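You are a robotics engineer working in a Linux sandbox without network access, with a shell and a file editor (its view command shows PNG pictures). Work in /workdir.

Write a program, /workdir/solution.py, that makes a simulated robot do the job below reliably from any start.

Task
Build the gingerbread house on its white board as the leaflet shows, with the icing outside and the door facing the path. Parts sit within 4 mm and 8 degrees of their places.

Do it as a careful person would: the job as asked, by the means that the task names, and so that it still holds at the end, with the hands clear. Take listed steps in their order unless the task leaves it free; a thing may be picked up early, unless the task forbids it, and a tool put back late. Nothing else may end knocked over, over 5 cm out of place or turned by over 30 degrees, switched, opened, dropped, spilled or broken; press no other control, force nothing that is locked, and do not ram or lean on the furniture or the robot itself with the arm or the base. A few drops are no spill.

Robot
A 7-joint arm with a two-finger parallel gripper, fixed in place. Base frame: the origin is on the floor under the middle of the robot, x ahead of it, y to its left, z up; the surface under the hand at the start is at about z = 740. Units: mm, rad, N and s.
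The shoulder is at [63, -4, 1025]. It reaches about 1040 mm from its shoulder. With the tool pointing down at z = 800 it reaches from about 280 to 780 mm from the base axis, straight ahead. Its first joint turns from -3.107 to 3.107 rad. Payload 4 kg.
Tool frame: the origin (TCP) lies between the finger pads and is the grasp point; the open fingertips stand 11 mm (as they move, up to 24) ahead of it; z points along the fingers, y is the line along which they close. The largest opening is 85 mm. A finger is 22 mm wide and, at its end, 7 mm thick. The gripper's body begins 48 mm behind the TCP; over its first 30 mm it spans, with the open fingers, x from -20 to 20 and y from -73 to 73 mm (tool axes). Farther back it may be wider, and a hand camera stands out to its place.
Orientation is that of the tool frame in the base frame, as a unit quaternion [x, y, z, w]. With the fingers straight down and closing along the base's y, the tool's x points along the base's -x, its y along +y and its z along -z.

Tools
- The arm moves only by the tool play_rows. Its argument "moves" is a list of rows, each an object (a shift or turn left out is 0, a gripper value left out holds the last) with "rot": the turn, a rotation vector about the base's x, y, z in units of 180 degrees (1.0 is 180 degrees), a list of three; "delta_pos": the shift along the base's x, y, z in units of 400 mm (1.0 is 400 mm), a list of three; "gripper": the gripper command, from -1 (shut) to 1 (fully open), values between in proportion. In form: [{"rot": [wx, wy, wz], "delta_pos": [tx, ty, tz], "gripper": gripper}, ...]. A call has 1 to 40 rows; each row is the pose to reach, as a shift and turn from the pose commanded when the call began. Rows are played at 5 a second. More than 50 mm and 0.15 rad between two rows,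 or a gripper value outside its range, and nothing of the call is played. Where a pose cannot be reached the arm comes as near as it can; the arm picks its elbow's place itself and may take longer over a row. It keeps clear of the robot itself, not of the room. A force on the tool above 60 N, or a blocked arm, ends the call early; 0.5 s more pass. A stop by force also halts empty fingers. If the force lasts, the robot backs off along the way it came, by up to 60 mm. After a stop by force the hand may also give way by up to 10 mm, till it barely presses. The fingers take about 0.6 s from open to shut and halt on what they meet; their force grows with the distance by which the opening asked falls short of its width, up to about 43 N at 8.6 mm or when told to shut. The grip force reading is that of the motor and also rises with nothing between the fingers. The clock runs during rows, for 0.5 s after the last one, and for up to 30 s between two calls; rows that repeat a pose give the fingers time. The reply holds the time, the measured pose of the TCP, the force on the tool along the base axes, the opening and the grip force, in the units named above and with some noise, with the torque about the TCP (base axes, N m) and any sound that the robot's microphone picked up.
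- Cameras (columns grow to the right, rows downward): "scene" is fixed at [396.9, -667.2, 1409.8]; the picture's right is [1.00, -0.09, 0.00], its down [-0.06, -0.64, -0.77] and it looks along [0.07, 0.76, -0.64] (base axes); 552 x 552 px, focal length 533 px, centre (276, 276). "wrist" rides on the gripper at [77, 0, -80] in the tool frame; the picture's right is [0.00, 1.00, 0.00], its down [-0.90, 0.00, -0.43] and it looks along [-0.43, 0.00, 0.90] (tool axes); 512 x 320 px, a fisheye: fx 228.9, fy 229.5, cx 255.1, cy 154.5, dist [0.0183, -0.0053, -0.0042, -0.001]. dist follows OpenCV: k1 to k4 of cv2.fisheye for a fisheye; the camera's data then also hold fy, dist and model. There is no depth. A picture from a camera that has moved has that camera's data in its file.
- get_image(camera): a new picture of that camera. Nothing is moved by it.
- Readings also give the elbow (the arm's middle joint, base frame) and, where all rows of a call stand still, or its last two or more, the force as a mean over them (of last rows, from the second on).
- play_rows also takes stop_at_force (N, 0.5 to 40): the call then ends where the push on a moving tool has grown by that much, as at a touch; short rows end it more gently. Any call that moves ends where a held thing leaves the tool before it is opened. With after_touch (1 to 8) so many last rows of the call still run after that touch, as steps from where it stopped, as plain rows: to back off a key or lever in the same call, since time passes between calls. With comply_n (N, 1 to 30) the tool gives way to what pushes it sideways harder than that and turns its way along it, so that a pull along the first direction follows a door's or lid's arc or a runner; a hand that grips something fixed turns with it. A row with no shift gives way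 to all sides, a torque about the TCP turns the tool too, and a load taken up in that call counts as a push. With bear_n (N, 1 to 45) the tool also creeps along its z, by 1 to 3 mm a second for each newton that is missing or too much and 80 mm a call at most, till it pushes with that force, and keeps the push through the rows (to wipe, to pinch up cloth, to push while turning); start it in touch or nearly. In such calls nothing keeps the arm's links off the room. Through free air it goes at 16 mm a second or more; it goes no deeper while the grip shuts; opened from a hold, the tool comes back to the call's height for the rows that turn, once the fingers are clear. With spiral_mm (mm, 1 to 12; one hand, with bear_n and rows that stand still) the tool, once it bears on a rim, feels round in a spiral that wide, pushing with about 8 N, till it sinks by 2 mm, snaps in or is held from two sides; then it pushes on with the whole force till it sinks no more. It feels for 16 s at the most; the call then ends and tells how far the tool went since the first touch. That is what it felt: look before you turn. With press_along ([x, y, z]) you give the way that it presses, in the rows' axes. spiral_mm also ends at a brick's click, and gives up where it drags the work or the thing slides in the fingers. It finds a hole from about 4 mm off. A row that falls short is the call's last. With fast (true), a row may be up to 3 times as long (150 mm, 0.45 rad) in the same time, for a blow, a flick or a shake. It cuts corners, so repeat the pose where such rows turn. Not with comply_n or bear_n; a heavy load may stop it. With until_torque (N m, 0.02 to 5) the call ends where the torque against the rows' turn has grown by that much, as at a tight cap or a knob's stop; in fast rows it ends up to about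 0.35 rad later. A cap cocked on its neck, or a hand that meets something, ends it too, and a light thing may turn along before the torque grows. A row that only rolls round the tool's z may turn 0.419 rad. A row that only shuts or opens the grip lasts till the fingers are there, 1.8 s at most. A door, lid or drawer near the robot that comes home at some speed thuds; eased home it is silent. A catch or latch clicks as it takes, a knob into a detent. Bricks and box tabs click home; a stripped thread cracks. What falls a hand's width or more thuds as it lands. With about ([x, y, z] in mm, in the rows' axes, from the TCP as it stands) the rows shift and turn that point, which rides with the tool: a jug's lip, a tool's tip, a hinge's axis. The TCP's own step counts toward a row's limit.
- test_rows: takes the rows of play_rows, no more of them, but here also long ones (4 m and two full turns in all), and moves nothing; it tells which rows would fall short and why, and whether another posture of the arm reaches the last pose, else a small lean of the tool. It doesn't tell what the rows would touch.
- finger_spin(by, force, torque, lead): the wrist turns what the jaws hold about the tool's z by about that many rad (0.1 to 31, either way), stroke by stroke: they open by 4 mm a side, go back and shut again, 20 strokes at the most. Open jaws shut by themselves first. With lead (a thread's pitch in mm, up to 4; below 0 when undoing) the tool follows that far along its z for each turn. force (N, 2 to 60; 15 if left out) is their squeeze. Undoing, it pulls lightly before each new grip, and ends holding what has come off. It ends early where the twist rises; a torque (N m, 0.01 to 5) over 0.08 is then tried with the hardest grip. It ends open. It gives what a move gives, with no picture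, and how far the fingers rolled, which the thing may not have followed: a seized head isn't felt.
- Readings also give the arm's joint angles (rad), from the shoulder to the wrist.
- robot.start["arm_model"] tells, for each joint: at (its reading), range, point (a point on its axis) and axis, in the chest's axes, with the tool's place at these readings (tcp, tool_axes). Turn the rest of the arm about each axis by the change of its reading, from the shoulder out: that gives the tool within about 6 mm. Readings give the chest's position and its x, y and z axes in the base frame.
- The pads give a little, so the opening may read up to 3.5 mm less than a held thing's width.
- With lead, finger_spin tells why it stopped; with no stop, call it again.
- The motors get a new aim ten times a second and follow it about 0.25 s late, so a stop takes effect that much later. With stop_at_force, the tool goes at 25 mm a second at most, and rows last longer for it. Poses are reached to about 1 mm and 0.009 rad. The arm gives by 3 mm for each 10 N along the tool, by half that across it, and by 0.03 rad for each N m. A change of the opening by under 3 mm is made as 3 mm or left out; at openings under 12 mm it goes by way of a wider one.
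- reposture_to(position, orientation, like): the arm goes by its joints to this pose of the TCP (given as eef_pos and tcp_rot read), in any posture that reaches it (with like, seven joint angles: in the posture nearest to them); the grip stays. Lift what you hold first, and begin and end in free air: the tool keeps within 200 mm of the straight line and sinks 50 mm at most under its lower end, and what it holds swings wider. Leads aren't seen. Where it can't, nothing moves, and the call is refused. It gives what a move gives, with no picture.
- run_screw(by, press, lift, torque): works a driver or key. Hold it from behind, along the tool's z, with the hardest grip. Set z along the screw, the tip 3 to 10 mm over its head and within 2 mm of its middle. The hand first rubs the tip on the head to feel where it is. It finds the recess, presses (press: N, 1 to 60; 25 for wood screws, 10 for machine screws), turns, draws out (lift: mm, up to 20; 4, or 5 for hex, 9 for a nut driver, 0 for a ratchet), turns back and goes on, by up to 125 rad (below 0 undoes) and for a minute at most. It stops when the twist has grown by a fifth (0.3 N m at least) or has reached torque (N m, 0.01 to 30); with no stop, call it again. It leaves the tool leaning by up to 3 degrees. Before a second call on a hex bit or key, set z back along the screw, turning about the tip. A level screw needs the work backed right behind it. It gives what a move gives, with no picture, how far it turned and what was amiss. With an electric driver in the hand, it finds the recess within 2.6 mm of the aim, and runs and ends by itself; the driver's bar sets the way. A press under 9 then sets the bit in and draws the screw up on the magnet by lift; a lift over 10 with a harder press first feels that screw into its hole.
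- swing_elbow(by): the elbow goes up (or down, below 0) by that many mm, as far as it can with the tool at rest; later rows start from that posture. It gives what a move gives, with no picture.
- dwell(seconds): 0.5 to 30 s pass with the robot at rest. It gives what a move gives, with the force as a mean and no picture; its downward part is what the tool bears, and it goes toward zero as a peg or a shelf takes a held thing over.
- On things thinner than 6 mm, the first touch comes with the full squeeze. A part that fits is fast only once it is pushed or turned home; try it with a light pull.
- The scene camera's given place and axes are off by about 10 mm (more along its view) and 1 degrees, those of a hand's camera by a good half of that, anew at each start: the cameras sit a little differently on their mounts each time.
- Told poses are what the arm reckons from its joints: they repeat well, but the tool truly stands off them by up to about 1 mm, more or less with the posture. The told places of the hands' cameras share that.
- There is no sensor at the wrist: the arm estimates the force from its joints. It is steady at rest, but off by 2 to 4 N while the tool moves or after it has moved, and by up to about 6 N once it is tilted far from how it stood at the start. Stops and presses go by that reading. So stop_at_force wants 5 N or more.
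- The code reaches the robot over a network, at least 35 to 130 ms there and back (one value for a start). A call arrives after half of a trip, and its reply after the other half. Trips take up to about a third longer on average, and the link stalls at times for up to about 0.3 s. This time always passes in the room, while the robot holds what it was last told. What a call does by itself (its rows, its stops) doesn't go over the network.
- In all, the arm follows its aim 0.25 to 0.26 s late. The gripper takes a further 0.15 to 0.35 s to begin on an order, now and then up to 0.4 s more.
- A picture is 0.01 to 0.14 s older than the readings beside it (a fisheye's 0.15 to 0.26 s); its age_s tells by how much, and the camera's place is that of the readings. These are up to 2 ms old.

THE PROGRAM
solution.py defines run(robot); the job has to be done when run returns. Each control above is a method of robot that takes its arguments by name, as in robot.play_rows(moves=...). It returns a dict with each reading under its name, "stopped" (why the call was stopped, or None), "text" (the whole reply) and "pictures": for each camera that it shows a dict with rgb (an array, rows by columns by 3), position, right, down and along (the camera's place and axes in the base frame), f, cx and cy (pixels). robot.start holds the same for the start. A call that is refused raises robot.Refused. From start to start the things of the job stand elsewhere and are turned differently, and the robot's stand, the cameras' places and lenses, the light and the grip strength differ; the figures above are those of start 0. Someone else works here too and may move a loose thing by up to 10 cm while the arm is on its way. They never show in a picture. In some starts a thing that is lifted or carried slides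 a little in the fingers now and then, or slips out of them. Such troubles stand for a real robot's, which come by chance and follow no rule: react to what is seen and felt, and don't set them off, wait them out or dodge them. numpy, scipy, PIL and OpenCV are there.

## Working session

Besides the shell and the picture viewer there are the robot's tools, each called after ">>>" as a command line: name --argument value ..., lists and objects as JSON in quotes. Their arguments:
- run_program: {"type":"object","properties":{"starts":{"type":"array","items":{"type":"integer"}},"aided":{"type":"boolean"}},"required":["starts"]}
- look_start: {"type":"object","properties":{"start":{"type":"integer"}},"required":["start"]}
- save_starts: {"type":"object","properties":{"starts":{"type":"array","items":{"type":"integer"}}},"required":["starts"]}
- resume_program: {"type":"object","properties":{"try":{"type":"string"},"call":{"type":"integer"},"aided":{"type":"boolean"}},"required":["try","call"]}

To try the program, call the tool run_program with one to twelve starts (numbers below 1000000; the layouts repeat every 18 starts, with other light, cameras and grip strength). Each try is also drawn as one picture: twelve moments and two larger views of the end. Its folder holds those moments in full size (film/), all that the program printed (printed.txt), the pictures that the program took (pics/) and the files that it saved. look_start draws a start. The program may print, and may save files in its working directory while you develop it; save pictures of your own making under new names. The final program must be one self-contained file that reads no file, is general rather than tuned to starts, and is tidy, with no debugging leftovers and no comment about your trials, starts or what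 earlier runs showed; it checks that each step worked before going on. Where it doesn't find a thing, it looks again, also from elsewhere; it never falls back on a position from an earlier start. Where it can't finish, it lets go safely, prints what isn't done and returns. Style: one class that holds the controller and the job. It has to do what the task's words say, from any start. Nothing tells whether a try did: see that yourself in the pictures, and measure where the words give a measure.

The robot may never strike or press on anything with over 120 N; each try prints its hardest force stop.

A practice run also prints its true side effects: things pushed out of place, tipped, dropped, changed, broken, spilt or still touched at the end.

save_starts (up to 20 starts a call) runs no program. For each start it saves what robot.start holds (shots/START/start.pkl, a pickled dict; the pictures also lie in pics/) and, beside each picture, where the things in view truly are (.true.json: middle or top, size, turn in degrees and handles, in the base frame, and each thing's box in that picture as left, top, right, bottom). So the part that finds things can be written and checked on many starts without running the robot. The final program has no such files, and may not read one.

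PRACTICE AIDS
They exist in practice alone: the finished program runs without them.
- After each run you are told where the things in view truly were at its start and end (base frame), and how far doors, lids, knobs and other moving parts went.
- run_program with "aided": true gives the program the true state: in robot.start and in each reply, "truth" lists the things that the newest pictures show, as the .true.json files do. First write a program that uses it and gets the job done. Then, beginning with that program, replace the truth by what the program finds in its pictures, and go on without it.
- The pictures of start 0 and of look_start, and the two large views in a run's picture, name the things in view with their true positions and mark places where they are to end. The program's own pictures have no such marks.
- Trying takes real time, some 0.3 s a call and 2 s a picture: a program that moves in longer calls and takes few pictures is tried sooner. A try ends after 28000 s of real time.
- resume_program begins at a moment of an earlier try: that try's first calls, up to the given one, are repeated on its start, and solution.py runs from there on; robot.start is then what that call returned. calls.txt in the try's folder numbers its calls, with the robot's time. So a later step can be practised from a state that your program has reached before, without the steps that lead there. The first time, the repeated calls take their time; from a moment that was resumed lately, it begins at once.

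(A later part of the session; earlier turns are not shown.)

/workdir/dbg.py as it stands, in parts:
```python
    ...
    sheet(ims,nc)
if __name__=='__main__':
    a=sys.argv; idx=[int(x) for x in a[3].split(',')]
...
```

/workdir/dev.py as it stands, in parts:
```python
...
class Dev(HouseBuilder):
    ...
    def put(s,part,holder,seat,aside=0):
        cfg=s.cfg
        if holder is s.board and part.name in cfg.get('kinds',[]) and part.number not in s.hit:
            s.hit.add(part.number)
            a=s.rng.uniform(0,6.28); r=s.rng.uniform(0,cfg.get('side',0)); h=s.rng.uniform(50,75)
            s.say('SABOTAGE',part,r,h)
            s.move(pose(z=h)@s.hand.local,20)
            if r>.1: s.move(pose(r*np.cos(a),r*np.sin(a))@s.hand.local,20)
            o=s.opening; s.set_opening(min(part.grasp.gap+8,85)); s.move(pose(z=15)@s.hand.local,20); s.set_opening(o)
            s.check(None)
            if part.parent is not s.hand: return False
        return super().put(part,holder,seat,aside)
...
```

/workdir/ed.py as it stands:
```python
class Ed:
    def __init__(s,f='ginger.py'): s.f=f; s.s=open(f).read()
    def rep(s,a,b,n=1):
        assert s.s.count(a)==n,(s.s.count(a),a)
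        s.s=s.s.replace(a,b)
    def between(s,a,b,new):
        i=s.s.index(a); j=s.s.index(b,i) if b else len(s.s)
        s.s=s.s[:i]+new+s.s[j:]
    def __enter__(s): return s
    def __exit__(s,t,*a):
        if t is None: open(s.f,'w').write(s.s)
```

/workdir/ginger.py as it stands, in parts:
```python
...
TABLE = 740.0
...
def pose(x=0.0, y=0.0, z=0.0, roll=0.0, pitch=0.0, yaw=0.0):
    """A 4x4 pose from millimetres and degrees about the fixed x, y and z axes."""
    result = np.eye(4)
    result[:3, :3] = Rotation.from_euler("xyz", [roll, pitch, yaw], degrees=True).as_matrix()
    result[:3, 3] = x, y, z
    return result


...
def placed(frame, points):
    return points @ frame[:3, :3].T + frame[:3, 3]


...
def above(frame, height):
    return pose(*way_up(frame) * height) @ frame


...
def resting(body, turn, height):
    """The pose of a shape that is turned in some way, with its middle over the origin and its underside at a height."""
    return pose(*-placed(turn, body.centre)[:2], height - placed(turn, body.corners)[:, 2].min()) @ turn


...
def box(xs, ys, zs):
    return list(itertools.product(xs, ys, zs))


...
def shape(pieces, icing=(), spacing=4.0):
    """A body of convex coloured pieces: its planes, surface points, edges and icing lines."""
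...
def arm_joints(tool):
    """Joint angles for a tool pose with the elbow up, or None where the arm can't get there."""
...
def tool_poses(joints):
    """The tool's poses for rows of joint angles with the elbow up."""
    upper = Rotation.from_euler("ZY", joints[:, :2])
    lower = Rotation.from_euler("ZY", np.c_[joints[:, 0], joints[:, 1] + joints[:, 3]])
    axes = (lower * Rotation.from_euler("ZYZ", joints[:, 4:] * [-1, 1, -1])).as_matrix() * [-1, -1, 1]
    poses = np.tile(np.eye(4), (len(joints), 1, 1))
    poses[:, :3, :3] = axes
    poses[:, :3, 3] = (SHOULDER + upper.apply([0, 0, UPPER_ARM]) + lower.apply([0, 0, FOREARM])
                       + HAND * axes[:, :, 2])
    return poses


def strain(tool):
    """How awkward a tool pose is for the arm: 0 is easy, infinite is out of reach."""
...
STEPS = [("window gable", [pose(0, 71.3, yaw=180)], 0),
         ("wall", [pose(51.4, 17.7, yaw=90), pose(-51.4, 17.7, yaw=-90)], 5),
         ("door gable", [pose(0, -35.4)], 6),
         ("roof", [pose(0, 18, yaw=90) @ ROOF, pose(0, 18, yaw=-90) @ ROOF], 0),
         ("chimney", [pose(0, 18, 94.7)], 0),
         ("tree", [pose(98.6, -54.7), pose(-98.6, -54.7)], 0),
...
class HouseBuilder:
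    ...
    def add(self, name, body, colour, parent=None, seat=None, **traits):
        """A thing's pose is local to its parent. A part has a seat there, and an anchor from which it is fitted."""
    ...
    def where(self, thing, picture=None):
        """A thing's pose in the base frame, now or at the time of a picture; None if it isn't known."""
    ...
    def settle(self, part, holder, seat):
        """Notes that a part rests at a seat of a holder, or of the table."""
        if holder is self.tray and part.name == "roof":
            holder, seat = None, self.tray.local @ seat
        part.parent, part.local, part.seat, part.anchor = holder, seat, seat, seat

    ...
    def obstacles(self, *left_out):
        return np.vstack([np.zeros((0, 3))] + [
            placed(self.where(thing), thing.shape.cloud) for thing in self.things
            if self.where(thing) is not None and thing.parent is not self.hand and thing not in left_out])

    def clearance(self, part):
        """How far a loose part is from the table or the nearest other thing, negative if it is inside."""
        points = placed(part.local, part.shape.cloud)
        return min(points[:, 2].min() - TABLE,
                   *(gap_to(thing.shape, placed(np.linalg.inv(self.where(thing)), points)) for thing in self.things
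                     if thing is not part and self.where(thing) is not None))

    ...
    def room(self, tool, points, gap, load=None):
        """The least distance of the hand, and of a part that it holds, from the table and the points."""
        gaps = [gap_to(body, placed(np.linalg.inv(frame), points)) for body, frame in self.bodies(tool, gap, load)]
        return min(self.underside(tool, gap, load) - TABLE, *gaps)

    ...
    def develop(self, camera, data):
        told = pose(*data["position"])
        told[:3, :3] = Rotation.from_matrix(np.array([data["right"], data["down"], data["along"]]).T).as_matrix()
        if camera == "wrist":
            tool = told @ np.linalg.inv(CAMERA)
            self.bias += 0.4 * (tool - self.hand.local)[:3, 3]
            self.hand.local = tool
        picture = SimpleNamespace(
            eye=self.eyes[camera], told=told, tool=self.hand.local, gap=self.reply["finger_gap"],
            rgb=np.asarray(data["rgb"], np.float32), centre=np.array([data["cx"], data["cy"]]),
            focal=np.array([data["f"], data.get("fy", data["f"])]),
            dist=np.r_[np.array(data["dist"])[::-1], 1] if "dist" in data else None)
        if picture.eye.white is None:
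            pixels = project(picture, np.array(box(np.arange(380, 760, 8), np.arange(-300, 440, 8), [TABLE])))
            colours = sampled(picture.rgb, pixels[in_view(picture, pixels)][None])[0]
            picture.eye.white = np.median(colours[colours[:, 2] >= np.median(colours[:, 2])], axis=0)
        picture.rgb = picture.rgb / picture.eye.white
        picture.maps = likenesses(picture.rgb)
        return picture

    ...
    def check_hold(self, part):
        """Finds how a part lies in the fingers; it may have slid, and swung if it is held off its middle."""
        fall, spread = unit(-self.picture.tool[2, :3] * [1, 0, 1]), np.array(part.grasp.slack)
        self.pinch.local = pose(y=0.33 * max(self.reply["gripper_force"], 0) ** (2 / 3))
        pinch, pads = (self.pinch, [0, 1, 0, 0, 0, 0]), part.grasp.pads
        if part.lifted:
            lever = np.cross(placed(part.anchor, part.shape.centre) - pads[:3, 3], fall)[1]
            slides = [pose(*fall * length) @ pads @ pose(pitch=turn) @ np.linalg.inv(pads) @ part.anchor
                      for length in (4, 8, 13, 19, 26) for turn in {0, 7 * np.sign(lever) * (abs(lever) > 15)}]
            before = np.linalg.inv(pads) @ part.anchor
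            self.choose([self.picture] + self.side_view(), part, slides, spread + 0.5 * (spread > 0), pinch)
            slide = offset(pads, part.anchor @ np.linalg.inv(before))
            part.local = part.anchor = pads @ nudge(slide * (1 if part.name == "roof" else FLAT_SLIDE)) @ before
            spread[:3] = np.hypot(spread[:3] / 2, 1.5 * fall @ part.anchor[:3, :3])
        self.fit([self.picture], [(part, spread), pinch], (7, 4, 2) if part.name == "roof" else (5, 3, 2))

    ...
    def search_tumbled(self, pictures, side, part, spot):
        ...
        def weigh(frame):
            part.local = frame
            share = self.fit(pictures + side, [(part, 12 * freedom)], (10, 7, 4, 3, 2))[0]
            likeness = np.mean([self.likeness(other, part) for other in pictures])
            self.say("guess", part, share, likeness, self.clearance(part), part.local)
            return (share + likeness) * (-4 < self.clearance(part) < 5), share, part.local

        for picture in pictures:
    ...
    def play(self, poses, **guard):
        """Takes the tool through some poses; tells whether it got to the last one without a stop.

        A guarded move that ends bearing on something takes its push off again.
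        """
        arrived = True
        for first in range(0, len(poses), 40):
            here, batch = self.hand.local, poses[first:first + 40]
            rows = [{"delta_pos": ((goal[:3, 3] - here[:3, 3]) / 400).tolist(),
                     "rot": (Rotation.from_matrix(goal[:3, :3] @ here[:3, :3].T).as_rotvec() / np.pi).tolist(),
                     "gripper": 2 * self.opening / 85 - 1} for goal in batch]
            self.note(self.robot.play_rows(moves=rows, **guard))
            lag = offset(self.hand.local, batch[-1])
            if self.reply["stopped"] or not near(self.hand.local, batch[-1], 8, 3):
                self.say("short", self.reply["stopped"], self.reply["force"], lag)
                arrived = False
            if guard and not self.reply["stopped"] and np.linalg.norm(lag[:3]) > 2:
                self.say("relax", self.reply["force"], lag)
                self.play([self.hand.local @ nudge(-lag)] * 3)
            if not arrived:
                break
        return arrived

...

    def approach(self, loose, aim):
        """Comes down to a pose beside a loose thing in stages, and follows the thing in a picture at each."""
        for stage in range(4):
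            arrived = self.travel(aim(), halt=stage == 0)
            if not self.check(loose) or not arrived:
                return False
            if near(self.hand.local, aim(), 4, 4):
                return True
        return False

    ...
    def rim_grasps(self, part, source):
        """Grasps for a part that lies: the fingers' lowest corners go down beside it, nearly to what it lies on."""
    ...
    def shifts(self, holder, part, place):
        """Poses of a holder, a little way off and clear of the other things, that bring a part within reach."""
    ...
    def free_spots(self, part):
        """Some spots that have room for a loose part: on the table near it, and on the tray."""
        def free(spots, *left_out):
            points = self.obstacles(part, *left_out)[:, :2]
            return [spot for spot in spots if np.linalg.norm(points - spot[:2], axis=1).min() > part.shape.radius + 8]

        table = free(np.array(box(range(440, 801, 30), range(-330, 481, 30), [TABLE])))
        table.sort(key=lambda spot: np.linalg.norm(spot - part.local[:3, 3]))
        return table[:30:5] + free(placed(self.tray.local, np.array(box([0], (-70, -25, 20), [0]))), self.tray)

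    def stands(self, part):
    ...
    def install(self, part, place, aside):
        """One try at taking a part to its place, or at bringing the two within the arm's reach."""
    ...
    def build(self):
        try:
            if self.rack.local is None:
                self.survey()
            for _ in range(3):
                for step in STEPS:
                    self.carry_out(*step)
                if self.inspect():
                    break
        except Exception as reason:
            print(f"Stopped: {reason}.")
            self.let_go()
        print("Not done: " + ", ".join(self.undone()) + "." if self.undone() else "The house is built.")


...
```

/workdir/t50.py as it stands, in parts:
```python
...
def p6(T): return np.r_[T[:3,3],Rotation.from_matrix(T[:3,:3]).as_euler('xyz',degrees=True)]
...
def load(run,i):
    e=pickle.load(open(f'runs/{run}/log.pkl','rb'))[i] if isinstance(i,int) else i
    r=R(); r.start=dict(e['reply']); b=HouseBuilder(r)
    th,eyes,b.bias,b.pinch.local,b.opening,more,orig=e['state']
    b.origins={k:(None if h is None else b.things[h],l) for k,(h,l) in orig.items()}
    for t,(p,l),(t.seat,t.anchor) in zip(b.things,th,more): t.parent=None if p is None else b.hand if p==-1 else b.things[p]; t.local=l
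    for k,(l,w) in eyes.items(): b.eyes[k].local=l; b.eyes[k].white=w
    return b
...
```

View /workdir/runs/037_start83/film.png

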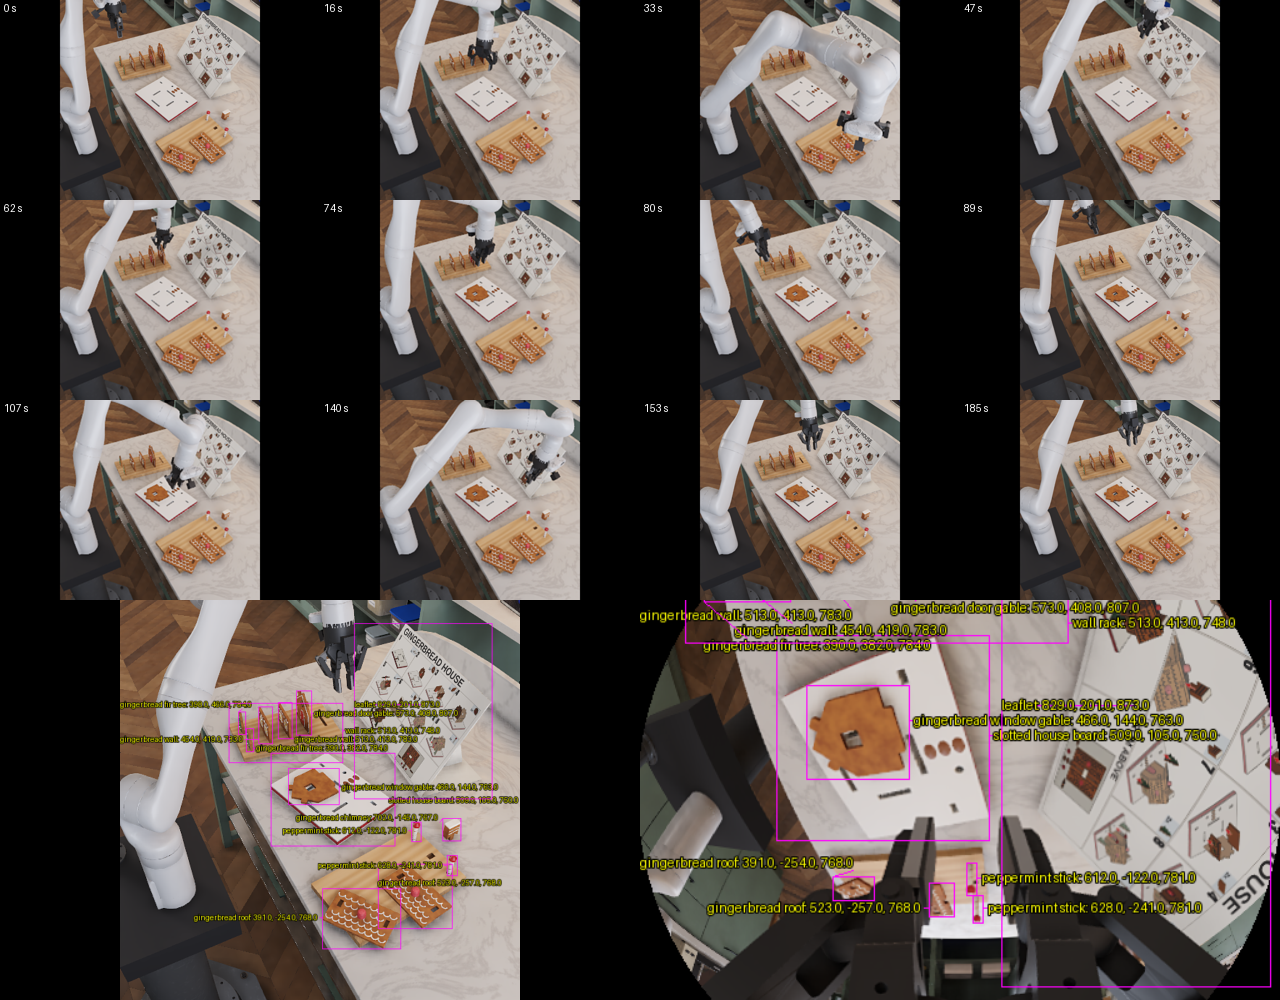

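View /workdir/runs/037_start81/film.png

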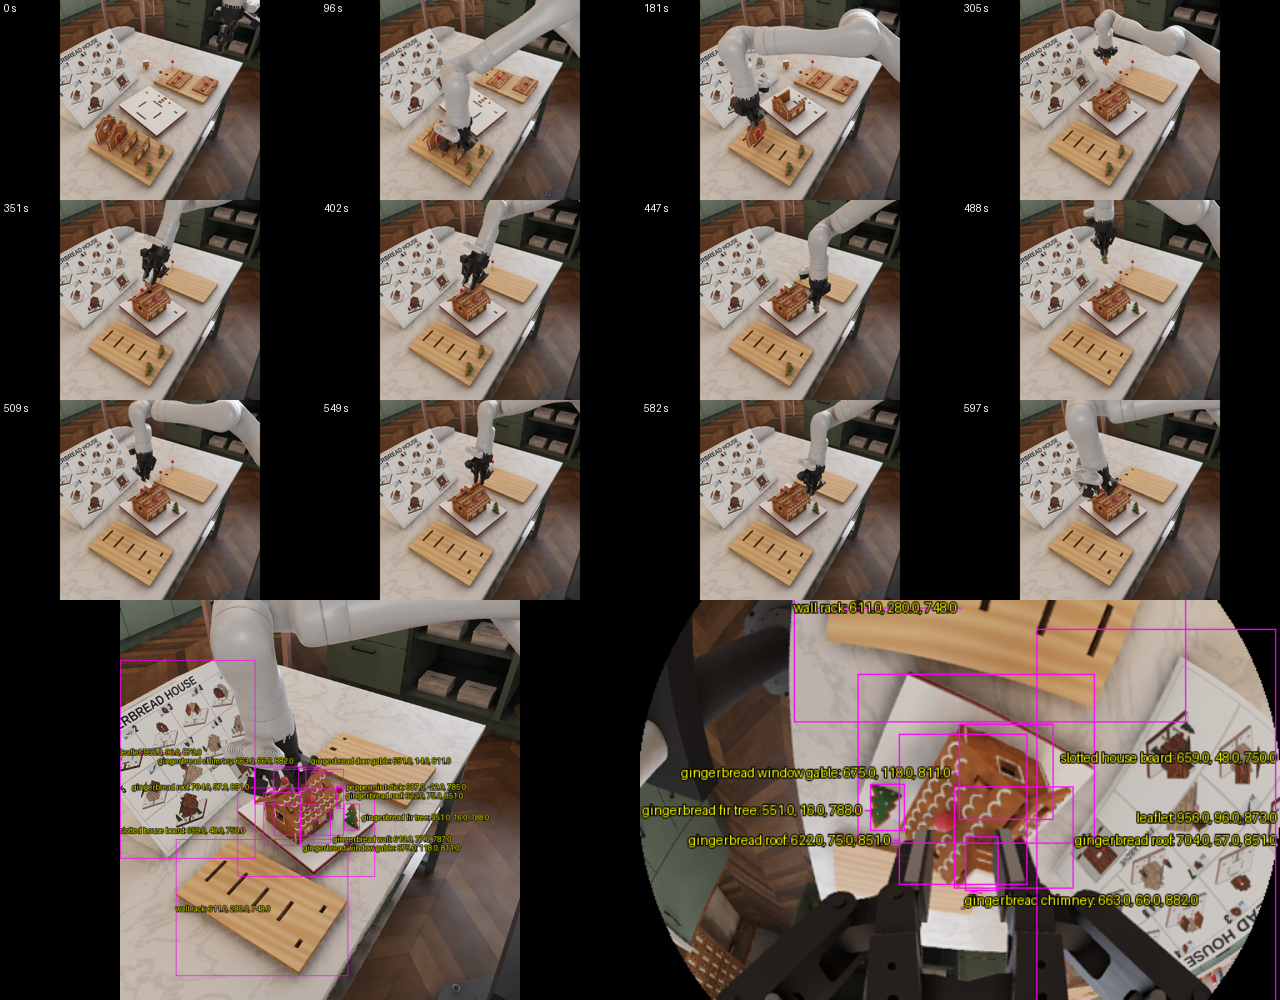

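```bash
cd /workdir && ls runs/037_start83 runs/037_start83/pics | head -70 && cut -c1-160 runs/037_start83/calls.txt | tail -36
```

```text
runs/037_start83:
calls.txt
film
film.png
pics
printed.txt
solution.py

runs/037_start83/pics:
000_scene.json
000_scene.png
000_wrist.json
000_wrist.png
002_wrist.json
002_wrist.png
005_wrist.json
005_wrist.png
009_wrist.json
009_wrist.png
013_wrist.json
013_wrist.png
016_wrist.json
016_wrist.png
019_wrist.json
019_wrist.png
025_wrist.json
025_wrist.png
029_wrist.json
029_wrist.png
031_wrist.json
031_wrist.png
033_wrist.json
033_wrist.png
034_scene.json
034_scene.png
036_wrist.json
036_wrist.png
040_wrist.json
040_wrist.png
043_wrist.json
043_wrist.png
045_wrist.json
045_wrist.png
046_scene.json
046_scene.png
048_wrist.json
048_wrist.png
049_scene.json
049_scene.png
051_wrist.json
051_wrist.png
056_wrist.json
056_wrist.png
057_scene.json
057_scene.png
060_wrist.json
060_wrist.png
064_wrist.json
064_wrist.png
065_scene.json
065_scene.png
17 58.5 s play_rows
18 58.6 s get_image
19 59.7 s play_rows
20 62.3 s play_rows
21 62.3 s get_image
22 64.7 s play_rows
23 64.7 s get_image
24 66.3 s play_rows
25 66.4 s get_image
26 66.4 s get_image
27 71.3 s play_rows
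28 71.3 s get_image
29 73.7 s play_rows
30 77.2 s play_rows
31 77.2 s get_image
32 79.6 s play_rows
33 79.6 s get_image
34 83.2 s play_rows
35 83.3 s get_image
36 84.5 s get_image
37 88.3 s play_rows
38 88.3 s get_image
39 88.7 s get_image
40 92.8 s play_rows
41 92.8 s get_image
42 101.5 s play_rows
43 107.3 s play_rows
44 107.3 s get_image
45 107.6 s get_image
46 140.3 s play_rows
47 140.4 s get_image
48 149.1 s play_rows
49 152.4 s play_rows
50 152.5 s get_image
51 152.7 s get_image
52 184.6 s play_rows
```

```bash
cd /workdir && ls runs/037_start81/pics/*.png | tail -14 && python - <<'EOF'
import cv2,glob,numpy as np
f=sorted(glob.glob('runs/037_start81/pics/*wrist.png'))
ims=[cv2.resize(cv2.imread(x),None,fx=1.3,fy=1.3) for x in f[-3:]]
s=sorted(glob.glob('runs/037_start81/pics/*scene.png'))[-1]
im=cv2.imread(s); print(f[-3:],s)
im=cv2.resize(im[150:400,200:520],(ims[0].shape[1],int(250*ims[0].shape[1]/320)),interpolation=cv2.INTER_CUBIC)[:ims[0].shape[0]]
cv2.imwrite('v/a.png',np.vstack([np.hstack(ims[:2]),np.hstack([ims[2],im])]))
EOF
cat > t55.py <<'EOF'
from t50 import *
L=pickle.load(open('runs/036_start11/log.pkl','rb'))
e=[e for e in L if e['tag']=='approach'][0]
b=load('036_start11',e)
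part=b.parts[0]
T=pose(roll=90,yaw=-81); T[:3,3]=np.array([466,144,763.5])-T[:3,:3]@part.shape.centre
b.origins[part.number]=(part.parent,part.seat)
part.parent,part.local,part.tumbled=None,T,True
print(p6(T),b.clearance(part))
b.carry=lambda part,grasp,holder,seat,aside=0: print('   carry',round(grasp.price),grasp.rim,'tool',p6(part.local@grasp.tool),'to',getattr(holder,'name',None),p6(seat))
print('spots',np.array(b.free_spots(part)))
for g in b.rim_grasps(part,T):
    print(round(g.price),p6(T@g.tool),strain(T@g.tool),strain(above(T,70)@g.tool),b.room(above(T,6)@g.tool,b.obstacles(part),85))
t=time.time()
try: b.install(part,STEPS[0][1][0],0)
except Exception as e: print('EXC',repr(e))
print(time.time()-t)
EOF
python t55.py
```

```text
runs/037_start81/pics/413_wrist.png
runs/037_start81/pics/414_scene.png
runs/037_start81/pics/416_wrist.png
runs/037_start81/pics/417_scene.png
runs/037_start81/pics/419_wrist.png
runs/037_start81/pics/420_scene.png
runs/037_start81/pics/423_wrist.png
runs/037_start81/pics/424_scene.png
runs/037_start81/pics/427_wrist.png
runs/037_start81/pics/428_scene.png
runs/037_start81/pics/431_wrist.png
runs/037_start81/pics/432_scene.png
runs/037_start81/pics/434_wrist.png
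runs/037_start81/pics/435_scene.png
['runs/037_start81/pics/427_wrist.png', 'runs/037_start81/pics/431_wrist.png', 'runs/037_start81/pics/434_wrist.png'] runs/037_start81/pics/435_scene.png
[516.  151.9 763.5  90.    0.  -81. ] -0.21055605778440167
spots [[ 800.  -90.  740.]
 [ 740. -270.  740.]
 [ 770. -300.  740.]]
78 [429.  138.1 777.2 180.  -30.    9. ] inf inf 7.460647035846353
78 [ 422.2  137.1  777.2 -180.    30.     9. ] 0.0 0.0 6.924617568811005
81 [424.8 137.5 777.6 180.  -45.    9. ] inf inf 6.2544224218888935
81 [ 426.4  137.7  777.6 -180.    45.     9. ] 0.0 0.0 5.592679603919919
85 [420.6 136.8 776.8 180.  -60.    9. ] inf inf 5.977914449941153
85 [430.5 138.4 776.8 180.   60.    9. ] 12.904043147074145 inf -13.636706536956211
70 [425.6 137.6 773.3 180.    0.    9. ] 2.0509392691026362 0.0 9.237516717895279
78 [ 422.2  137.1  777.2 -180.   -30.  -171. ] inf inf 6.924617568811005
78 [ 429.   138.1  777.2  180.    30.  -171. ] inf inf 7.460647035846353
81 [ 426.4  137.7  777.6 -180.   -45.  -171. ] inf inf 6.251005941784257
81 [ 424.8  137.5  777.6  180.    45.  -171. ] inf inf 6.2544224218888935
85 [ 430.5  138.4  776.8 -180.   -60.  -171. ] inf inf 6.229012144811918
85 [ 420.6  136.8  776.8  180.    60.  -171. ] inf inf -5.53642657717694
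70 [ 425.6  137.6  773.3  180.     0.  -171. ] inf inf 9.237516717895279
   carry 94 True tool [425.6 137.6 773.3 180.    0.    9. ] to None [ 775.8 -234.2  743.6   90.    -0.   -45. ]
1.2852904796600342
```

View /workdir/v/a.png

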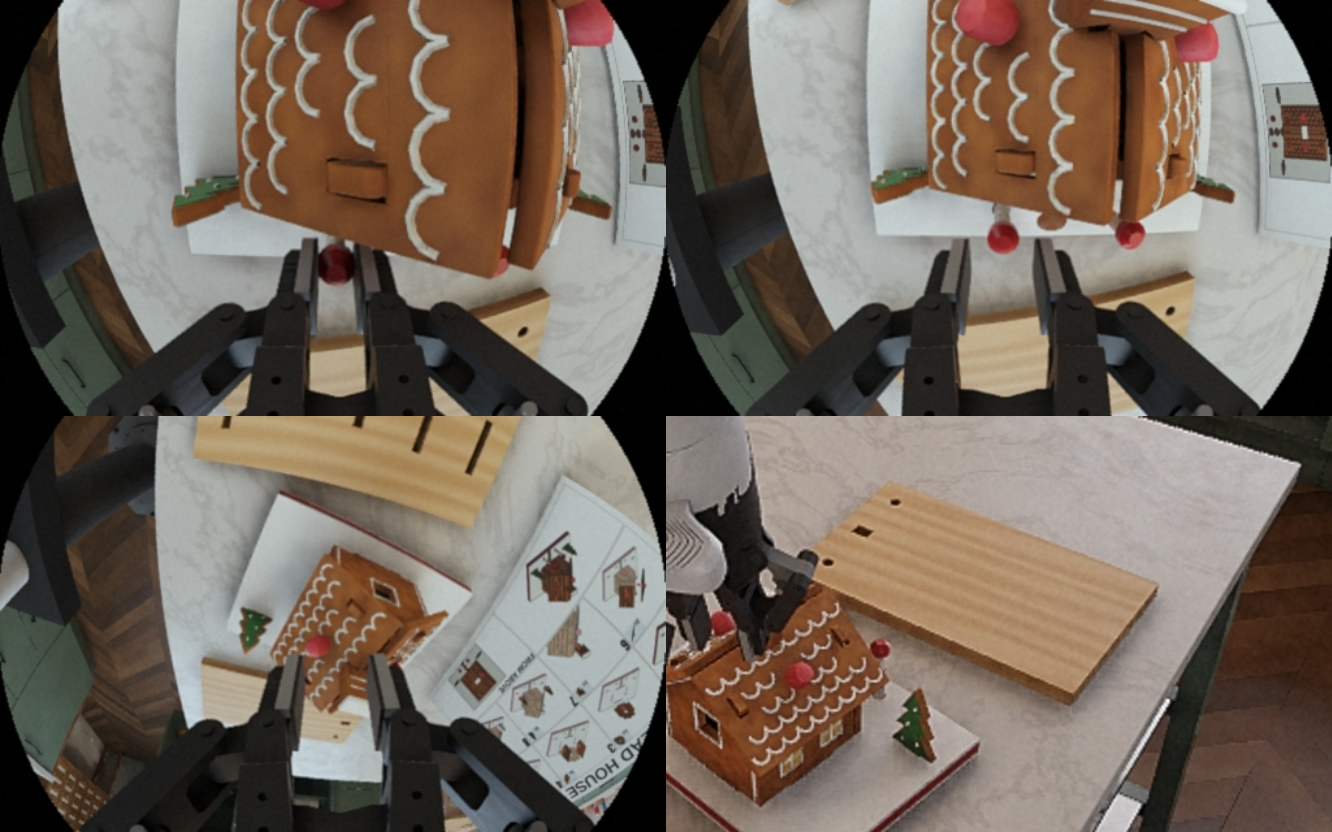

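```bash
cd /workdir && cat runs/037_start83/pics/036_wrist.json | head -c 900; echo; cat > replay.py <<'EOF'
# offline replay of an unaided try from its recorded pictures: replay.py RUNDIR DROP_PICTURE_NUMBER
import sys,json,glob,pickle,time,os
from dbg import *
from PIL import Image
def pic(f):
    d=json.load(open(f.replace('.png','.json'))); d=d.get('camera',d) if isinstance(d.get('camera'),dict) else d
    d=dict(d); d['rgb']=np.array(Image.open(f).convert('RGB')); return d
class Fake:
    Refused=RuntimeError
    def __init__(s,run,drop):
        s.files=sorted(glob.glob(f'runs/{run}/pics/*.png')); s.drop=drop
        s.start=pickle.load(open('shots/0/start.pkl','rb')); s.start['pictures']={'scene':pic(s.files[0]),'wrist':pic(s.files[1])}
        s.files=s.files[2:]; s.b=None; s.gap=85.
    def get_image(s,camera):
        f=s.files.pop(0); print('PIC',os.path.basename(f),camera,sys._getframe(2).f_code.co_name); assert camera in f
        return {'pictures':{camera:pic(f)}}
    def play_rows(s,moves,**k):
        m=moves[-1]; H=s.b.hand.local.copy(); H[:3,3]+=400*np.array(m['delta_pos']); H[:3,:3]=Rotation.from_rotvec(np.pi*np.array(m['rot'])).as_matrix()@H[:3,:3]
        gap=(m['gripper']+1)*42.5; nxt=int(os.path.basename(s.files[0])[:3]) if s.files else 9999
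        if gap<7 and nxt<s.drop: gap=6.8
        j=arm_joints(H)
        return {'eef_pos':H[:3,3]-s.b.bias,'tcp_rot':Rotation.from_matrix(H[:3,:3]).as_quat(),'finger_gap':gap,'gripper_force':40*(gap<7),'stopped':None,'force':[0,0,0],'joint angles':j if j is not None else s.b.reply['joint angles']}
class P(Q):
    def say(s,*w):
        if w[0]!='guess' or w[2]+w[3]>1.2: super().say(*w)
    def install(s,*a):
        s.n=getattr(s,'n',0)+1
        pickle.dump([(getattr(t.parent,'number',None),t.local,t.seat,t.anchor,t.tumbled) for t in s.things],open(f'replay{s.n}.pkl','wb'))
        return super().install(*a)
if __name__=='__main__':
    r=Fake(sys.argv[1],int(sys.argv[2])); r.b=P(r); r.b.build()
EOF
timeout 560 python replay.py 037_start83 36 2>&1 | cut -c1-170 | tail -70
```

```text
{"position": [467.8, 171.1, 1089.3], "right": [0.9761, 0.2171, 0.0088], "down": [0.2066, -0.9401, 0.2713], "along": [0.0672, -0.263, -0.9624], "f": 228.9, "cx": 255.1, "cy": 154.5, "fy": 229.5, "dist": [0.0183, -0.0053, -0.0042, -0.001], "model": "fisheye", "age_s": 0.202}
   search board 0.53 0.50 [508.03 104.85 760.43   0.01  -0.01 104.8 ]
   choose window gable [0.05 0.03 0.04 0.1  0.02 0.05 0.04] False [-3.24  0.12  0.18 -7.02 -4.25  0.17]
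   track board 0.53 0.52 [ 0.93  0.84  0.74  0.03 -0.01  0.04]
PIC 045_wrist.png wrist find
   search board 0.72 0.58 [508.56 104.51 760.24   0.     0.04 104.71]
PIC 046_scene.png scene side_view
   side 0.80 [ 8.03 13.74 15.52  0.08 -0.33 -0.28]
   choose window gable [0.14 0.16 0.14 0.07 0.16 0.14 0.15] False [-2.71 -0.77  8.44  1.74  2.08  0.38]
   present window gable 0.21 0.41 [-0.01 -0.35 -0.01  1.94 -0.01  0.15]
PIC 048_wrist.png wrist check
   choose window gable [0.08 0.12 0.13 0.12 0.14 0.19 0.13] False [ 8.04 -0.    6.61  0.02 -7.06  0.02]
   track rack 0.72 0.71 [ 0.23 -0.58 -1.31 -0.24 -0.    0.17]
PIC 049_scene.png scene side_view
   side 0.81 [ 7.93 11.68 15.42 -0.02 -0.33 -0.31]
   choose window gable [0.11 0.11 0.13 0.09 0.13 0.14 0.13] False [ 8.23 -0.07  6.45  0.04 -6.99  0.15]
   choose door gable [0.76] False [ 0.1   0.02 -0.03 -0.1   0.   -0.04]
   choose wall [0.68] False [-0.33 -0.55 -0.   -0.57 -0.09 -0.15]
   choose wall [0.67] False [-0.19 -0.42 -0.1  -0.54  0.03  0.09]
   choose tree [nan] False [-0.25 -0.    0.08 -0.23 -0.05 -0.01]
   choose tree [nan] False [-0.05  0.35  0.1   0.88  0.01  0.19]
   present window gable 0.09 0.29 [-0.22  0.13  0.01 -0.87 -0.08  0.01]
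PIC 051_wrist.png wrist rummage
PIC 056_wrist.png wrist rummage
   track board 0.92 0.65 [-1.51 -0.06  0.05 -0.05 -0.11  0.08]
   track rack 0.89 0.82 [0.7  0.77 1.33 0.07 0.03 0.3 ]
   track tray 0.77 0.83 [-4.33 -2.97  0.35  0.03  0.02 -1.34]
PIC 057_scene.png scene side_view
   side 0.84 [ 6.29 13.84 17.02  0.07 -0.24 -0.3 ]
   guess window gable 0.93 0.94 -4.13 [517.3  149.75 762.96  91.29   1.79 -80.58]
   guess window gable 0.55 0.96 -2.71 [517.2  150.42 763.   -90.89  -0.74  99.28]
   guess window gable 0.41 0.86 -7.01 [ 486.48   98.34  764.75   92.91    4.63 -158.92]
   guess window gable 0.45 0.83 -1.64 [467.86 190.46 763.27  89.91   1.02   5.71]
   guess window gable 0.41 0.87 -2.01 [469.19  97.67 762.88  87.67   1.2  179.24]
   guess window gable 0.54 0.96 -2.73 [517.2  150.43 763.02 -90.91  -0.72  99.28]
   guess window gable 0.55 0.96 -2.63 [517.21 150.44 762.97 -90.83  -0.72  99.27]
   guess window gable 0.54 0.96 -2.82 [517.17 150.41 763.06 -90.99  -0.74  99.27]
   guess window gable 0.55 0.96 -2.72 [517.19 150.44 763.03 -90.91  -0.71  99.28]
   guess window gable 0.54 0.96 -2.77 [517.19 150.42 763.04 -90.94  -0.74  99.29]
   guess window gable 0.55 0.96 -2.64 [517.21 150.44 762.98 -90.84  -0.72  99.28]
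   guess window gable 0.55 0.96 -2.66 [517.2  150.43 762.99 -90.86  -0.72  99.27]
   guess window gable 0.55 0.96 -2.76 [517.18 150.42 763.02 -90.93  -0.74  99.28]
   guess window gable 0.55 0.96 -2.65 [517.22 150.45 762.99 -90.86  -0.71  99.28]
   guess window gable 0.54 0.96 -2.88 [517.15 150.41 763.09 -91.03  -0.73  99.27]
   iced window gable [517.21 150.44 762.97 -90.83  -0.72  99.27] 10.50
   iced window gable [517.21 150.44 762.97  90.83   0.72 -80.73] 60.14
   tumbled window gable None 1.51 0.55
PIC 060_wrist.png wrist rummage
PIC 064_wrist.png wrist rummage
   track board 0.91 0.58 [ 1.84 -0.86 -0.29  0.11  0.08 -0.12]
   track rack 0.00 0.00 [ 0.   -0.    0.05  0.    0.    0.  ]
   track tray 0.65 0.64 [ 3.88  2.59 -0.36  0.02  0.03  1.62]
PIC 065_scene.png scene side_view
   side 0.86 [ 6.22 14.39 16.64  0.11 -0.24 -0.3 ]
   guess window gable 0.95 0.69 -0.68 [517.59 150.88 763.11  90.     0.24 -80.88]
   guess window gable 0.62 0.75 -1.28 [517.42 150.71 762.94 -90.14  -0.51  99.14]
   guess window gable 0.95 0.69 -0.67 [517.59 150.88 763.11  90.     0.22 -80.88]
   guess window gable 0.95 0.69 -0.67 [517.59 150.88 763.11  90.     0.23 -80.87]
   guess window gable 0.95 0.69 -0.66 [517.59 150.88 763.11  90.     0.22 -80.88]
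   guess window gable 0.95 0.69 -0.67 [517.59 150.88 763.11  90.     0.23 -80.88]
   guess window gable 0.95 0.69 -0.67 [517.59 150.88 763.11  90.     0.23 -80.88]
   guess window gable 0.95 0.69 -0.66 [517.59 150.88 763.11  90.     0.22 -80.88]
   guess window gable 0.95 0.69 -0.67 [517.59 150.88 763.11  90.01   0.22 -80.88]
   guess window gable 0.95 0.69 -0.67 [517.59 150.88 763.11  90.     0.23 -80.87]
   guess window gable 0.95 0.69 -0.66 [517.59 150.88 763.11  90.     0.22 -80.87]
   guess window gable 0.95 0.69 -0.68 [517.59 150.88 763.11  90.     0.23 -80.88]
   iced window gable [517.59 150.88 763.11  90.     0.23 -80.87] 57.98
   iced window gable [517.59 150.88 763.11 -90.    -0.23  99.13] 22.68
   tumbled window gable [517.59 150.88 763.11  90.     0.23 -80.87] 1.64 0.95
Stopped: the arm can't take the window gable to its place.
Not done: window gable, door gable, wall, wall, tree, tree, roof, roof, chimney, stick, stick.
```

```bash
cd /workdir && cat > t56.py <<'EOF'
from t50 import *
def state(n):
    L=pickle.load(open('runs/036_start11/log.pkl','rb'))
    e=[e for e in L if e['tag']=='approach'][0]
    b=load('036_start11',e)
    b.origins[b.parts[0].number]=(b.parts[0].parent,b.parts[0].seat)
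    for t,(p,t.local,t.seat,t.anchor,t.tumbled) in zip(b.things,pickle.load(open(f'replay{n}.pkl','rb'))): t.parent=None if p is None else b.things[p]
    b.carry=lambda part,grasp,holder,seat,aside=0: print('   carry',round(grasp.price),grasp.rim,'tool',p6(part.local@grasp.tool),'to',getattr(holder,'name',None),p6(seat))
    return b
if __name__=='__main__':
    b=state(2); part=b.parts[0]; T=part.local
    for t in b.things:
        if t.parent is None: print(t.name,p6(t.local))
    print('spots',np.array(b.free_spots(part)))
    for g in b.rim_grasps(part,T):
        print(round(g.price),p6(T@g.tool),strain(T@g.tool),strain(above(T,70)@g.tool),b.room(above(T,6)@g.tool,b.obstacles(part),85))
    t=time.time()
    try: b.install(part,STEPS[0][1][0],0)
    except Exception as e: print('EXC',repr(e))
    print(time.time()-t)
EOF
python t56.py
```

```text
board [509.4 105.1 760.    0.1   0.  104.7]
rack [514.8 411.6 755.9  -0.   -0.  -94.7]
tray [ 496.3 -197.6  755.6    0.     0.   -82.8]
leaflet [739.7 201.8 738.2   0.   -0.  -92. ]
window gable [517.6 150.9 763.1  90.    0.2 -80.9]
roof [ 392.2 -254.5  755.7    0.2    0.2  -55.2]
roof [ 523.5 -258.2  755.5   -0.2   -0.1  -80.6]
chimney [ 702.4 -146.7  740.1    0.    -0.     3.5]
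spots [[ 800. -180.  740.]
 [ 800. -240.  740.]
 [ 740. -330.  740.]]
78 [ 430.7  136.9  776.8 -179.7  -30.     9. ] inf inf 6.48070384027368
78 [ 423.8  135.8  776.8 -179.7   30.     9.3] 0.0 0.0 7.031938879909763
81 [ 426.5  136.2  777.2 -179.7  -45.     8.9] inf inf 5.984029401923181
81 [ 428.1  136.4  777.2 -179.7   45.     9.4] 0.0 0.0 5.587596517725842
85 [ 422.3  135.5  776.4 -179.5  -60.     8.7] inf inf 5.907155010360036
85 [ 432.2  137.1  776.4 -179.5   60.     9.5] 13.2008311871079 inf -12.549711235283894
70 [ 427.3  136.3  773.  -179.8   -0.     9.1] 2.0505441358437535 0.0 8.723039280508875
78 [ 423.8  135.8  776.8  179.7  -30.  -170.7] inf inf 7.031938879909763
78 [ 430.7  136.9  776.8  179.7   30.  -171. ] inf inf 6.48070384027368
81 [ 428.1  136.4  777.2  179.7  -45.  -170.6] inf inf 5.810349974175011
81 [ 426.5  136.2  777.2  179.7   45.  -171.1] inf inf 5.984029401923181
85 [ 432.2  137.1  776.4  179.5  -60.  -170.5] inf inf 5.915751908409618
85 [ 422.3  135.5  776.4  179.5   60.  -171.3] inf inf -5.979570480053553
70 [ 427.3  136.3  773.   179.8    0.  -170.9] inf inf 8.723039280508875
EXC RuntimeError("the arm can't take the window gable to its place")
1.0575144290924072
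```

```bash
cd /workdir && ls runs/03[02]_start*/log.pkl | wc -l; ls runs/*/log.pkl | sed 's/runs\///; s/\/log.pkl//' | tr '\n' ' '; cat > t57.py <<'EOF'
# collect the model states at each first approach to a part, from full dev runs
from t50 import *
import re
out={}
for f in sorted(glob.glob('runs/0[23]*_start*/log.pkl'),reverse=True):
    run=f.split('/')[1]; lay=int(run.split('start')[1])%18
    txt=open(f.replace('log.pkl','dev.txt')).read()
    if lay in out or 'The house is built' not in txt or 'SABOTAGE' in txt or 'tumbled' in txt: continue
    L=pickle.load(open(f,'rb'))
    if len(L[0]['state'])<7: continue
    seq=[];seen=set()
    for i,e in enumerate(L):
        th=e['state'][0]
        held=[k for k,(p,l) in enumerate(th) if p==-1]
        if held and e['tag']=='put' and held[0] not in seen:
            k=held[0]; seen.add(k)
            seq.append((k,dict(reply=e['reply'],state=e['state']),L[-1]['state'][5][k][0]))
    out[lay]=(run,seq); print(lay,run,len(seq),flush=True)
    del L
pickle.dump(out,open('states.pkl','wb'))
EOF
timeout 500 python t57.py
```

```text
13
003_start14 004_start14 005_start0 006_start0 007_start0 008_start0 009_start0 010_start0 011_start0 011_start1 014_start1 017_start10 017_start11 017_start13 017_start2 017_start3 017_start4 017_start7 017_start9 019_start12 019_start2 019_start5 019_start8 020_start5 021_start18 021_start19 021_start22 021_start24 021_start25 021_start27 021_start28 021_start29 021_start31 021_start33 021_start34 021_start35 022_start19 022_start20 022_start21 022_start23 022_start25 022_start26 022_start27 022_start30 022_start31 022_start32 022_start36 022_start37 023_start26 024_start1 024_start2 024_start3 024_start4 025_start1 025_start2 025_start3 025_start4 026_start38 026_start39 026_start40 026_start41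 026_start42 026_start43 026_start44 026_start45 026_start46 026_start47 026_start48 026_start49 027_start45 028_start45 029_start45 030_start45 031_start45 032_start50 032_start51 032_start52 032_start53 032_start54 032_start55 032_start56 032_start57 032_start58 032_start59 032_start60 032_start61 034_start0 034_start1 034_start2 034_start3 034_start4 034_start5 034_start7 034_start8 035_start0 035_start1 035_start2 035_start3 035_start5 035_start7 036_start10 036_start11 036_start3 036_start4 036_start8 036_start9 7 032_start61 11
6 032_start60 11
4 032_start58 11
3 032_start57 11
2 032_start56 11
1 032_start55 11
0 032_start54 11
17 032_start53 11
16 032_start52 11
14 032_start50 11
9 031_start45 1
13 026_start49 11
11 026_start47 11
10 026_start46 11
8 026_start44 11
5 026_start41 11
12 022_start30 11
15 021_start33 11
```

```bash
cd /workdir && cat > t58.py <<'EOF'
# how often can a fallen part be brought to its place (planning only)
from t50 import *
import collections
S=pickle.load(open('states.pkl','rb')); rng=np.random.default_rng(int(sys.argv[2]) if len(sys.argv)>2 else 0)
kinds=sys.argv[1].split(','); stat=collections.Counter(); t0=time.time()
for lay,(run,seq) in sorted(S.items()):
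    for k,e,seat in seq:
        b=load(None,e); part=b.things[k]
        if part.name.split()[-1] not in kinds: continue
        step=[s for s in STEPS if s[0]==part.name][0]
        place=min(step[1],key=lambda p:np.linalg.norm((p-seat)[:3,3]))
        h,s=b.origins[k]; A=(b.where(h)@s)[:2,3]; B=(b.board.local@place)[:2,3]
        for rep in range(2):
            b=load(None,e); part=b.things[k]; part.parent=None; part.tumbled=True
            for _ in range(300):
                u=np.clip(rng.uniform(-.3,1.5),0,1); xy=A+u*(B-A)+rng.normal(0,45,2)
                z=TABLE
                for sup,hw in ((b.board,(130,100)),(b.rack,(85,150)),(b.tray,(90,150))):
                    q=placed(np.linalg.inv(sup.local),np.r_[xy,750])
                    if abs(q[0])<hw[0]-8 and abs(q[1])<hw[1]-8: z=sup.local[2,3]
                turn=part.lies[rng.integers(2)]
                if part.name=='chimney' and rng.random()<.3: turn=[pose(pitch=90),pose(pitch=-90),pose(roll=180)][rng.integers(3)]
                part.local=pose(*xy,z,yaw=rng.uniform(0,360))@resting(part.shape,turn,0)
                if b.clearance(part)>-1 and xy[0]>370: break
            else: continue
            first=part.local; chain=[]
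            def carry(part,grasp,holder,seat,aside=0):
                chain.append(getattr(holder,'name','table')+('*' if grasp.rim else ''))
                b.settle(part,holder,seat@pose(yaw=part.turns[grasp.target]))
            def shift(holder,part,place):
                if holder is None or holder.shifted or not b.shifts(holder,part,place) or not any(o.parent is holder and o.name in("wall","door gable","window gable") for o in b.parts): return False
                holder.local=b.shifts(holder,part,place)[0]; holder.shifted=True; chain.append('shift '+holder.name); return True
            b.carry=carry; b.shift=shift; t=time.time()
            try:
                for _ in range(5):
                    b.install(part,place,0)
                    if part.parent is b.board: break
                ok='ok' if part.parent is b.board else 'loop'
            except RuntimeError: ok='stuck'
            stat[part.name,ok]+=1
            if ok!='ok':
                pick=[g for g in b.rim_grasps(part,first) if np.isfinite(strain(first@g.tool)) and np.isfinite(strain(above(first,70)@g.tool))]
                free=[g for g in pick if all(b.room(above(first,z)@g.tool,b.obstacles(part),g.gap)>5 for z in (6,20,40))]
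                print(lay,k,rep,part.name,ok,chain,p6(first),'reach',len(pick),'free',len(free),'%.0fs'%(time.time()-t),flush=True)
print(sorted(stat.items()),time.time()-t0)
EOF
(timeout 570 python t58.py gable,wall > o1.txt 2>&1 &) ; OMP_NUM_THREADS=1 timeout 570 python t58.py tree,stick,chimney > o2.txt 2>&1; sleep 5; cat o1.txt o2.txt | cut -c1-170
```

```text
0 7 1 wall stuck ['shift board'] [447.1 375.4 759.  -90.    0.   81.3] reach 8 free 0 53s
1 7 1 wall stuck ['shift board'] [ 497.6  402.1  758.4  -90.     0.  -152. ] reach 1 free 0 58s
2 4 0 window gable stuck [] [602.5 215.7 762.6 -90.   -0.  -59.4] reach 3 free 3 3s
2 4 1 window gable stuck [] [670.3 447.6 758.3  90.    0.  -78.8] reach 7 free 0 3s
3 6 0 wall stuck ['shift board'] [567.7 242.7 743.5 -90.    0.    1.8] reach 7 free 0 31s
0 12 0 chimney stuck ['shift board'] [562.2 177.1 768.7  90.    0.  -31.4] reach 10 free 0 34s
0 12 1 chimney stuck [] [ 644.6 -109.2  810.6  180.     0.   -49.3] reach 17 free 2 6s
0 8 0 tree stuck ['shift board'] [351.5 338.  759.9  90.    0.  128.8] reach 2 free 0 3s
0 9 0 tree stuck ['shift board'] [595.3 212.1 763.9 -90.    0.   41.4] reach 14 free 0 14s
0 13 1 stick stuck ['shift board'] [572.9 161.8 769.5 -90.    0.  124. ] reach 5 free 0 51s
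1 12 0 chimney stuck ['shift board'] [517.7  50.9 768.1  90.    0.  103.8] reach 2 free 0 10s
1 8 0 tree stuck [] [575.8  87.  762.8 -90.    0.  -61.3] reach 5 free 0 4s
```

```bash
cd /workdir && for f in runs/02[126]_start*/dev.txt runs/032_start*/dev.txt; do if ! grep -q SABOTAGE $f; then n=$(grep -c "dropped" $f); if [ $n -gt 0 ]; then echo "$f: $(grep 'dropped\|tumbled\|Stopped\|built' $f | cut -c1-90 | tr '\n' ';' | tr -s ' ' | cut -c1-330)"; fi; fi; done; ls runs/02[126]_start*/dev.txt runs/032_start*/dev.txt | wc -l; for r in runs/033_start* runs/037_start*; do echo -n "$(basename $r):$(wc -l < $r/calls.txt) "; done
```

```text
runs/021_start18/dev.txt:  dropped window gable; dropped roof;The house is built.;
runs/021_start25/dev.txt:  dropped roof; dropped roof; dropped roof;The house is built.;
runs/021_start27/dev.txt:  dropped roof;Stopped: the chimney doesn't get to its place.;
runs/022_start23/dev.txt:  dropped roof;Stopped: the roof is nowhere to be seen.;
runs/022_start26/dev.txt:  dropped chimney;Stopped: the chimney doesn't get to its place.;
runs/022_start27/dev.txt:  dropped roof;The house is built.;
runs/022_start31/dev.txt:  dropped roof;The house is built.;
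runs/026_start38/dev.txt:  dropped roof; tumbled roof [ 376.41 -165.32 756.46 -0.52 0.04 -102.72] [1.8 1.8 1.8 1.8];The house is built.;
runs/026_start40/dev.txt:  dropped roof; tumbled roof [ 603.5 -171.48 755.45 -0.7 0.06 -105.28] [1.73 1.73 1.73];The house is built.;
runs/026_start45/dev.txt:  dropped stick; tumbled stick None []; tumbled stick [585.29 -43.86 746.2 88.99 -3.11 -41.76] [1.68 1.69]; tumbled stick None []; tumbled stick None []; tumbled stick None []; tumbled stick None [];Stopped: the stick has fallen and is nowhere to be seen.;
runs/026_start48/dev.txt:  dropped roof; tumbled roof [558.69 -93.87 758.3 -0.45 -0.21 -66.76] [1.8 1.8 1.8 1.8 1.8];The house is built.;
runs/032_start50/dev.txt:  dropped wall;The house is built.;
runs/032_start51/dev.txt:  dropped roof; tumbled roof [ 652.69 -233.2 757.22 -0.47 0.03 -91.36] [1.82 1.82 1.82 1.82 1.8;The house is built.;
runs/032_start59/dev.txt:  dropped roof; tumbled roof [ 549.17 -114.48 755.8 -0.18 0.02 -48.6 ] [1.85 1.85 1.85 1.85];The house is built.;
runs/032_start60/dev.txt:  dropped wall;The house is built.;
48
033_start62:402 033_start63:375 033_start64:369 033_start65:352 033_start66:376 033_start67:351 033_start68:357 033_start69:360 033_start70:219 033_start71:359 033_start72:350 033_start73:392 037_start74:367 037_start75:352 037_start76:355 037_start77:377 037_start78:384 037_start79:451 037_start80:399 037_start81:416 037_start82:355 037_start83:52 037_start84:413 037_start85:356 
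```

```bash
cd /workdir && cat > e17.py <<'EOF'
from ed import *
with Ed() as e:
    e.rep('''"""Some spots that have room for a loose part: on the table near it, and on the tray."""''',
          '''"""Some spots that have room for a loose part, on the table and on the holders."""''')
    e.rep('''        return table[:30:5] + free(placed(self.tray.local, np.array(box([0], (-70, -25, 20), [0]))), self.tray)
''','''        return table[::len(table) // 8 + 1] + [
            spot for holder in (self.tray, self.rack, self.board)
            for spot in free(placed(holder.local, np.array(box([0], (-60, -20, 20, 60), [0]))), holder)]
''')
    e.rep('''            return (share + likeness) * (-4 < self.clearance(part) < 5), share, part.local
''','''            return share + likeness - max(abs(self.clearance(part)) - 3.5, 0) / 5, share, part.local
''')
EOF
python e17.py && python t56.py | tail -2 && python - <<'EOF'
import re
s=open('/workdir/t58.py').read()
s=s.replace("import collections","import collections,ginger,functools\nfor n in 'board_shape rack_shape leaflet_shape gable_shape wall_shape tree_shape roof_shape chimney_shape stick_shape hand_shape'.split(): setattr(ginger,n,functools.lru_cache(None)(getattr(ginger,n)))")
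s=s.replace("            if ok!='ok':","            if ok=='ok' and time.time()-t>20: print('slow',part.name,chain,round(time.time()-t),flush=True)\n            if ok!='ok':")
s=s.replace("print(sorted(stat.items()),time.time()-t0)","    print('LAY',lay,sorted(stat.items()),round(time.time()-t0),flush=True)")
open('/workdir/t58.py','w').write(s)
EOF
export OMP_NUM_THREADS=1 OPENBLAS_NUM_THREADS=1; nohup python t58.py gable,wall > o1.txt 2>&1 &
export OMP_NUM_THREADS=1 OPENBLAS_NUM_THREADS=1; cd /workdir; nohup python t58.py tree,stick,chimney > o2.txt 2>&1 &
sleep 500; cd /workdir; grep -v LAY o1.txt o2.txt | cut -c1-150; grep LAY o1.txt | tail -1; grep LAY o2.txt | tail -1
```

```text
   carry 73 True tool [ 427.3  136.3  773.  -179.8   -0.     9.1] to None [567.4 170.8 763.5  90.    0.    0. ]
7.406578540802002
o1.txt:0 7 1 wall stuck ['shift board'] [447.1 375.4 759.  -90.    0.   81.3] reach 8 free 0 47s
o1.txt:slow wall ['table*', 'table*', 'board'] 102
o1.txt:slow wall ['table*', 'table*', 'board'] 62
o1.txt:1 7 1 wall stuck ['shift board'] [ 497.6  402.1  758.4  -90.     0.  -152. ] reach 1 free 0 43s
o1.txt:2 4 1 window gable stuck [] [670.3 447.6 758.3  90.    0.  -78.8] reach 7 free 0 5s
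o1.txt:slow wall ['table*', 'board'] 23
o1.txt:3 6 0 wall stuck ['shift board'] [567.7 242.7 743.5 -90.    0.    1.8] reach 7 free 0 31s
o2.txt:0 12 0 chimney stuck ['shift board'] [562.2 177.1 768.7  90.    0.  -31.4] reach 10 free 0 55s
o2.txt:0 12 1 chimney stuck [] [ 644.6 -109.2  810.6  180.     0.   -49.3] reach 17 free 2 9s
o2.txt:0 8 0 tree stuck ['shift board'] [351.5 338.  759.9  90.    0.  128.8] reach 2 free 0 5s
o2.txt:0 9 0 tree stuck ['shift board'] [595.3 212.1 763.9 -90.    0.   41.4] reach 14 free 0 20s
o2.txt:slow tree ['shift board', 'table*', 'rack*', 'board'] 29
o2.txt:0 13 1 stick stuck ['shift board'] [572.9 161.8 769.5 -90.    0.  124. ] reach 5 free 0 54s
o2.txt:slow stick ['table*', 'board*'] 191
LAY 2 [(('door gable', 'ok'), 6), (('wall', 'ok'), 10), (('wall', 'stuck'), 2), (('window gable', 'ok'), 5), (('window gable', 'stuck'), 1)] 410
```

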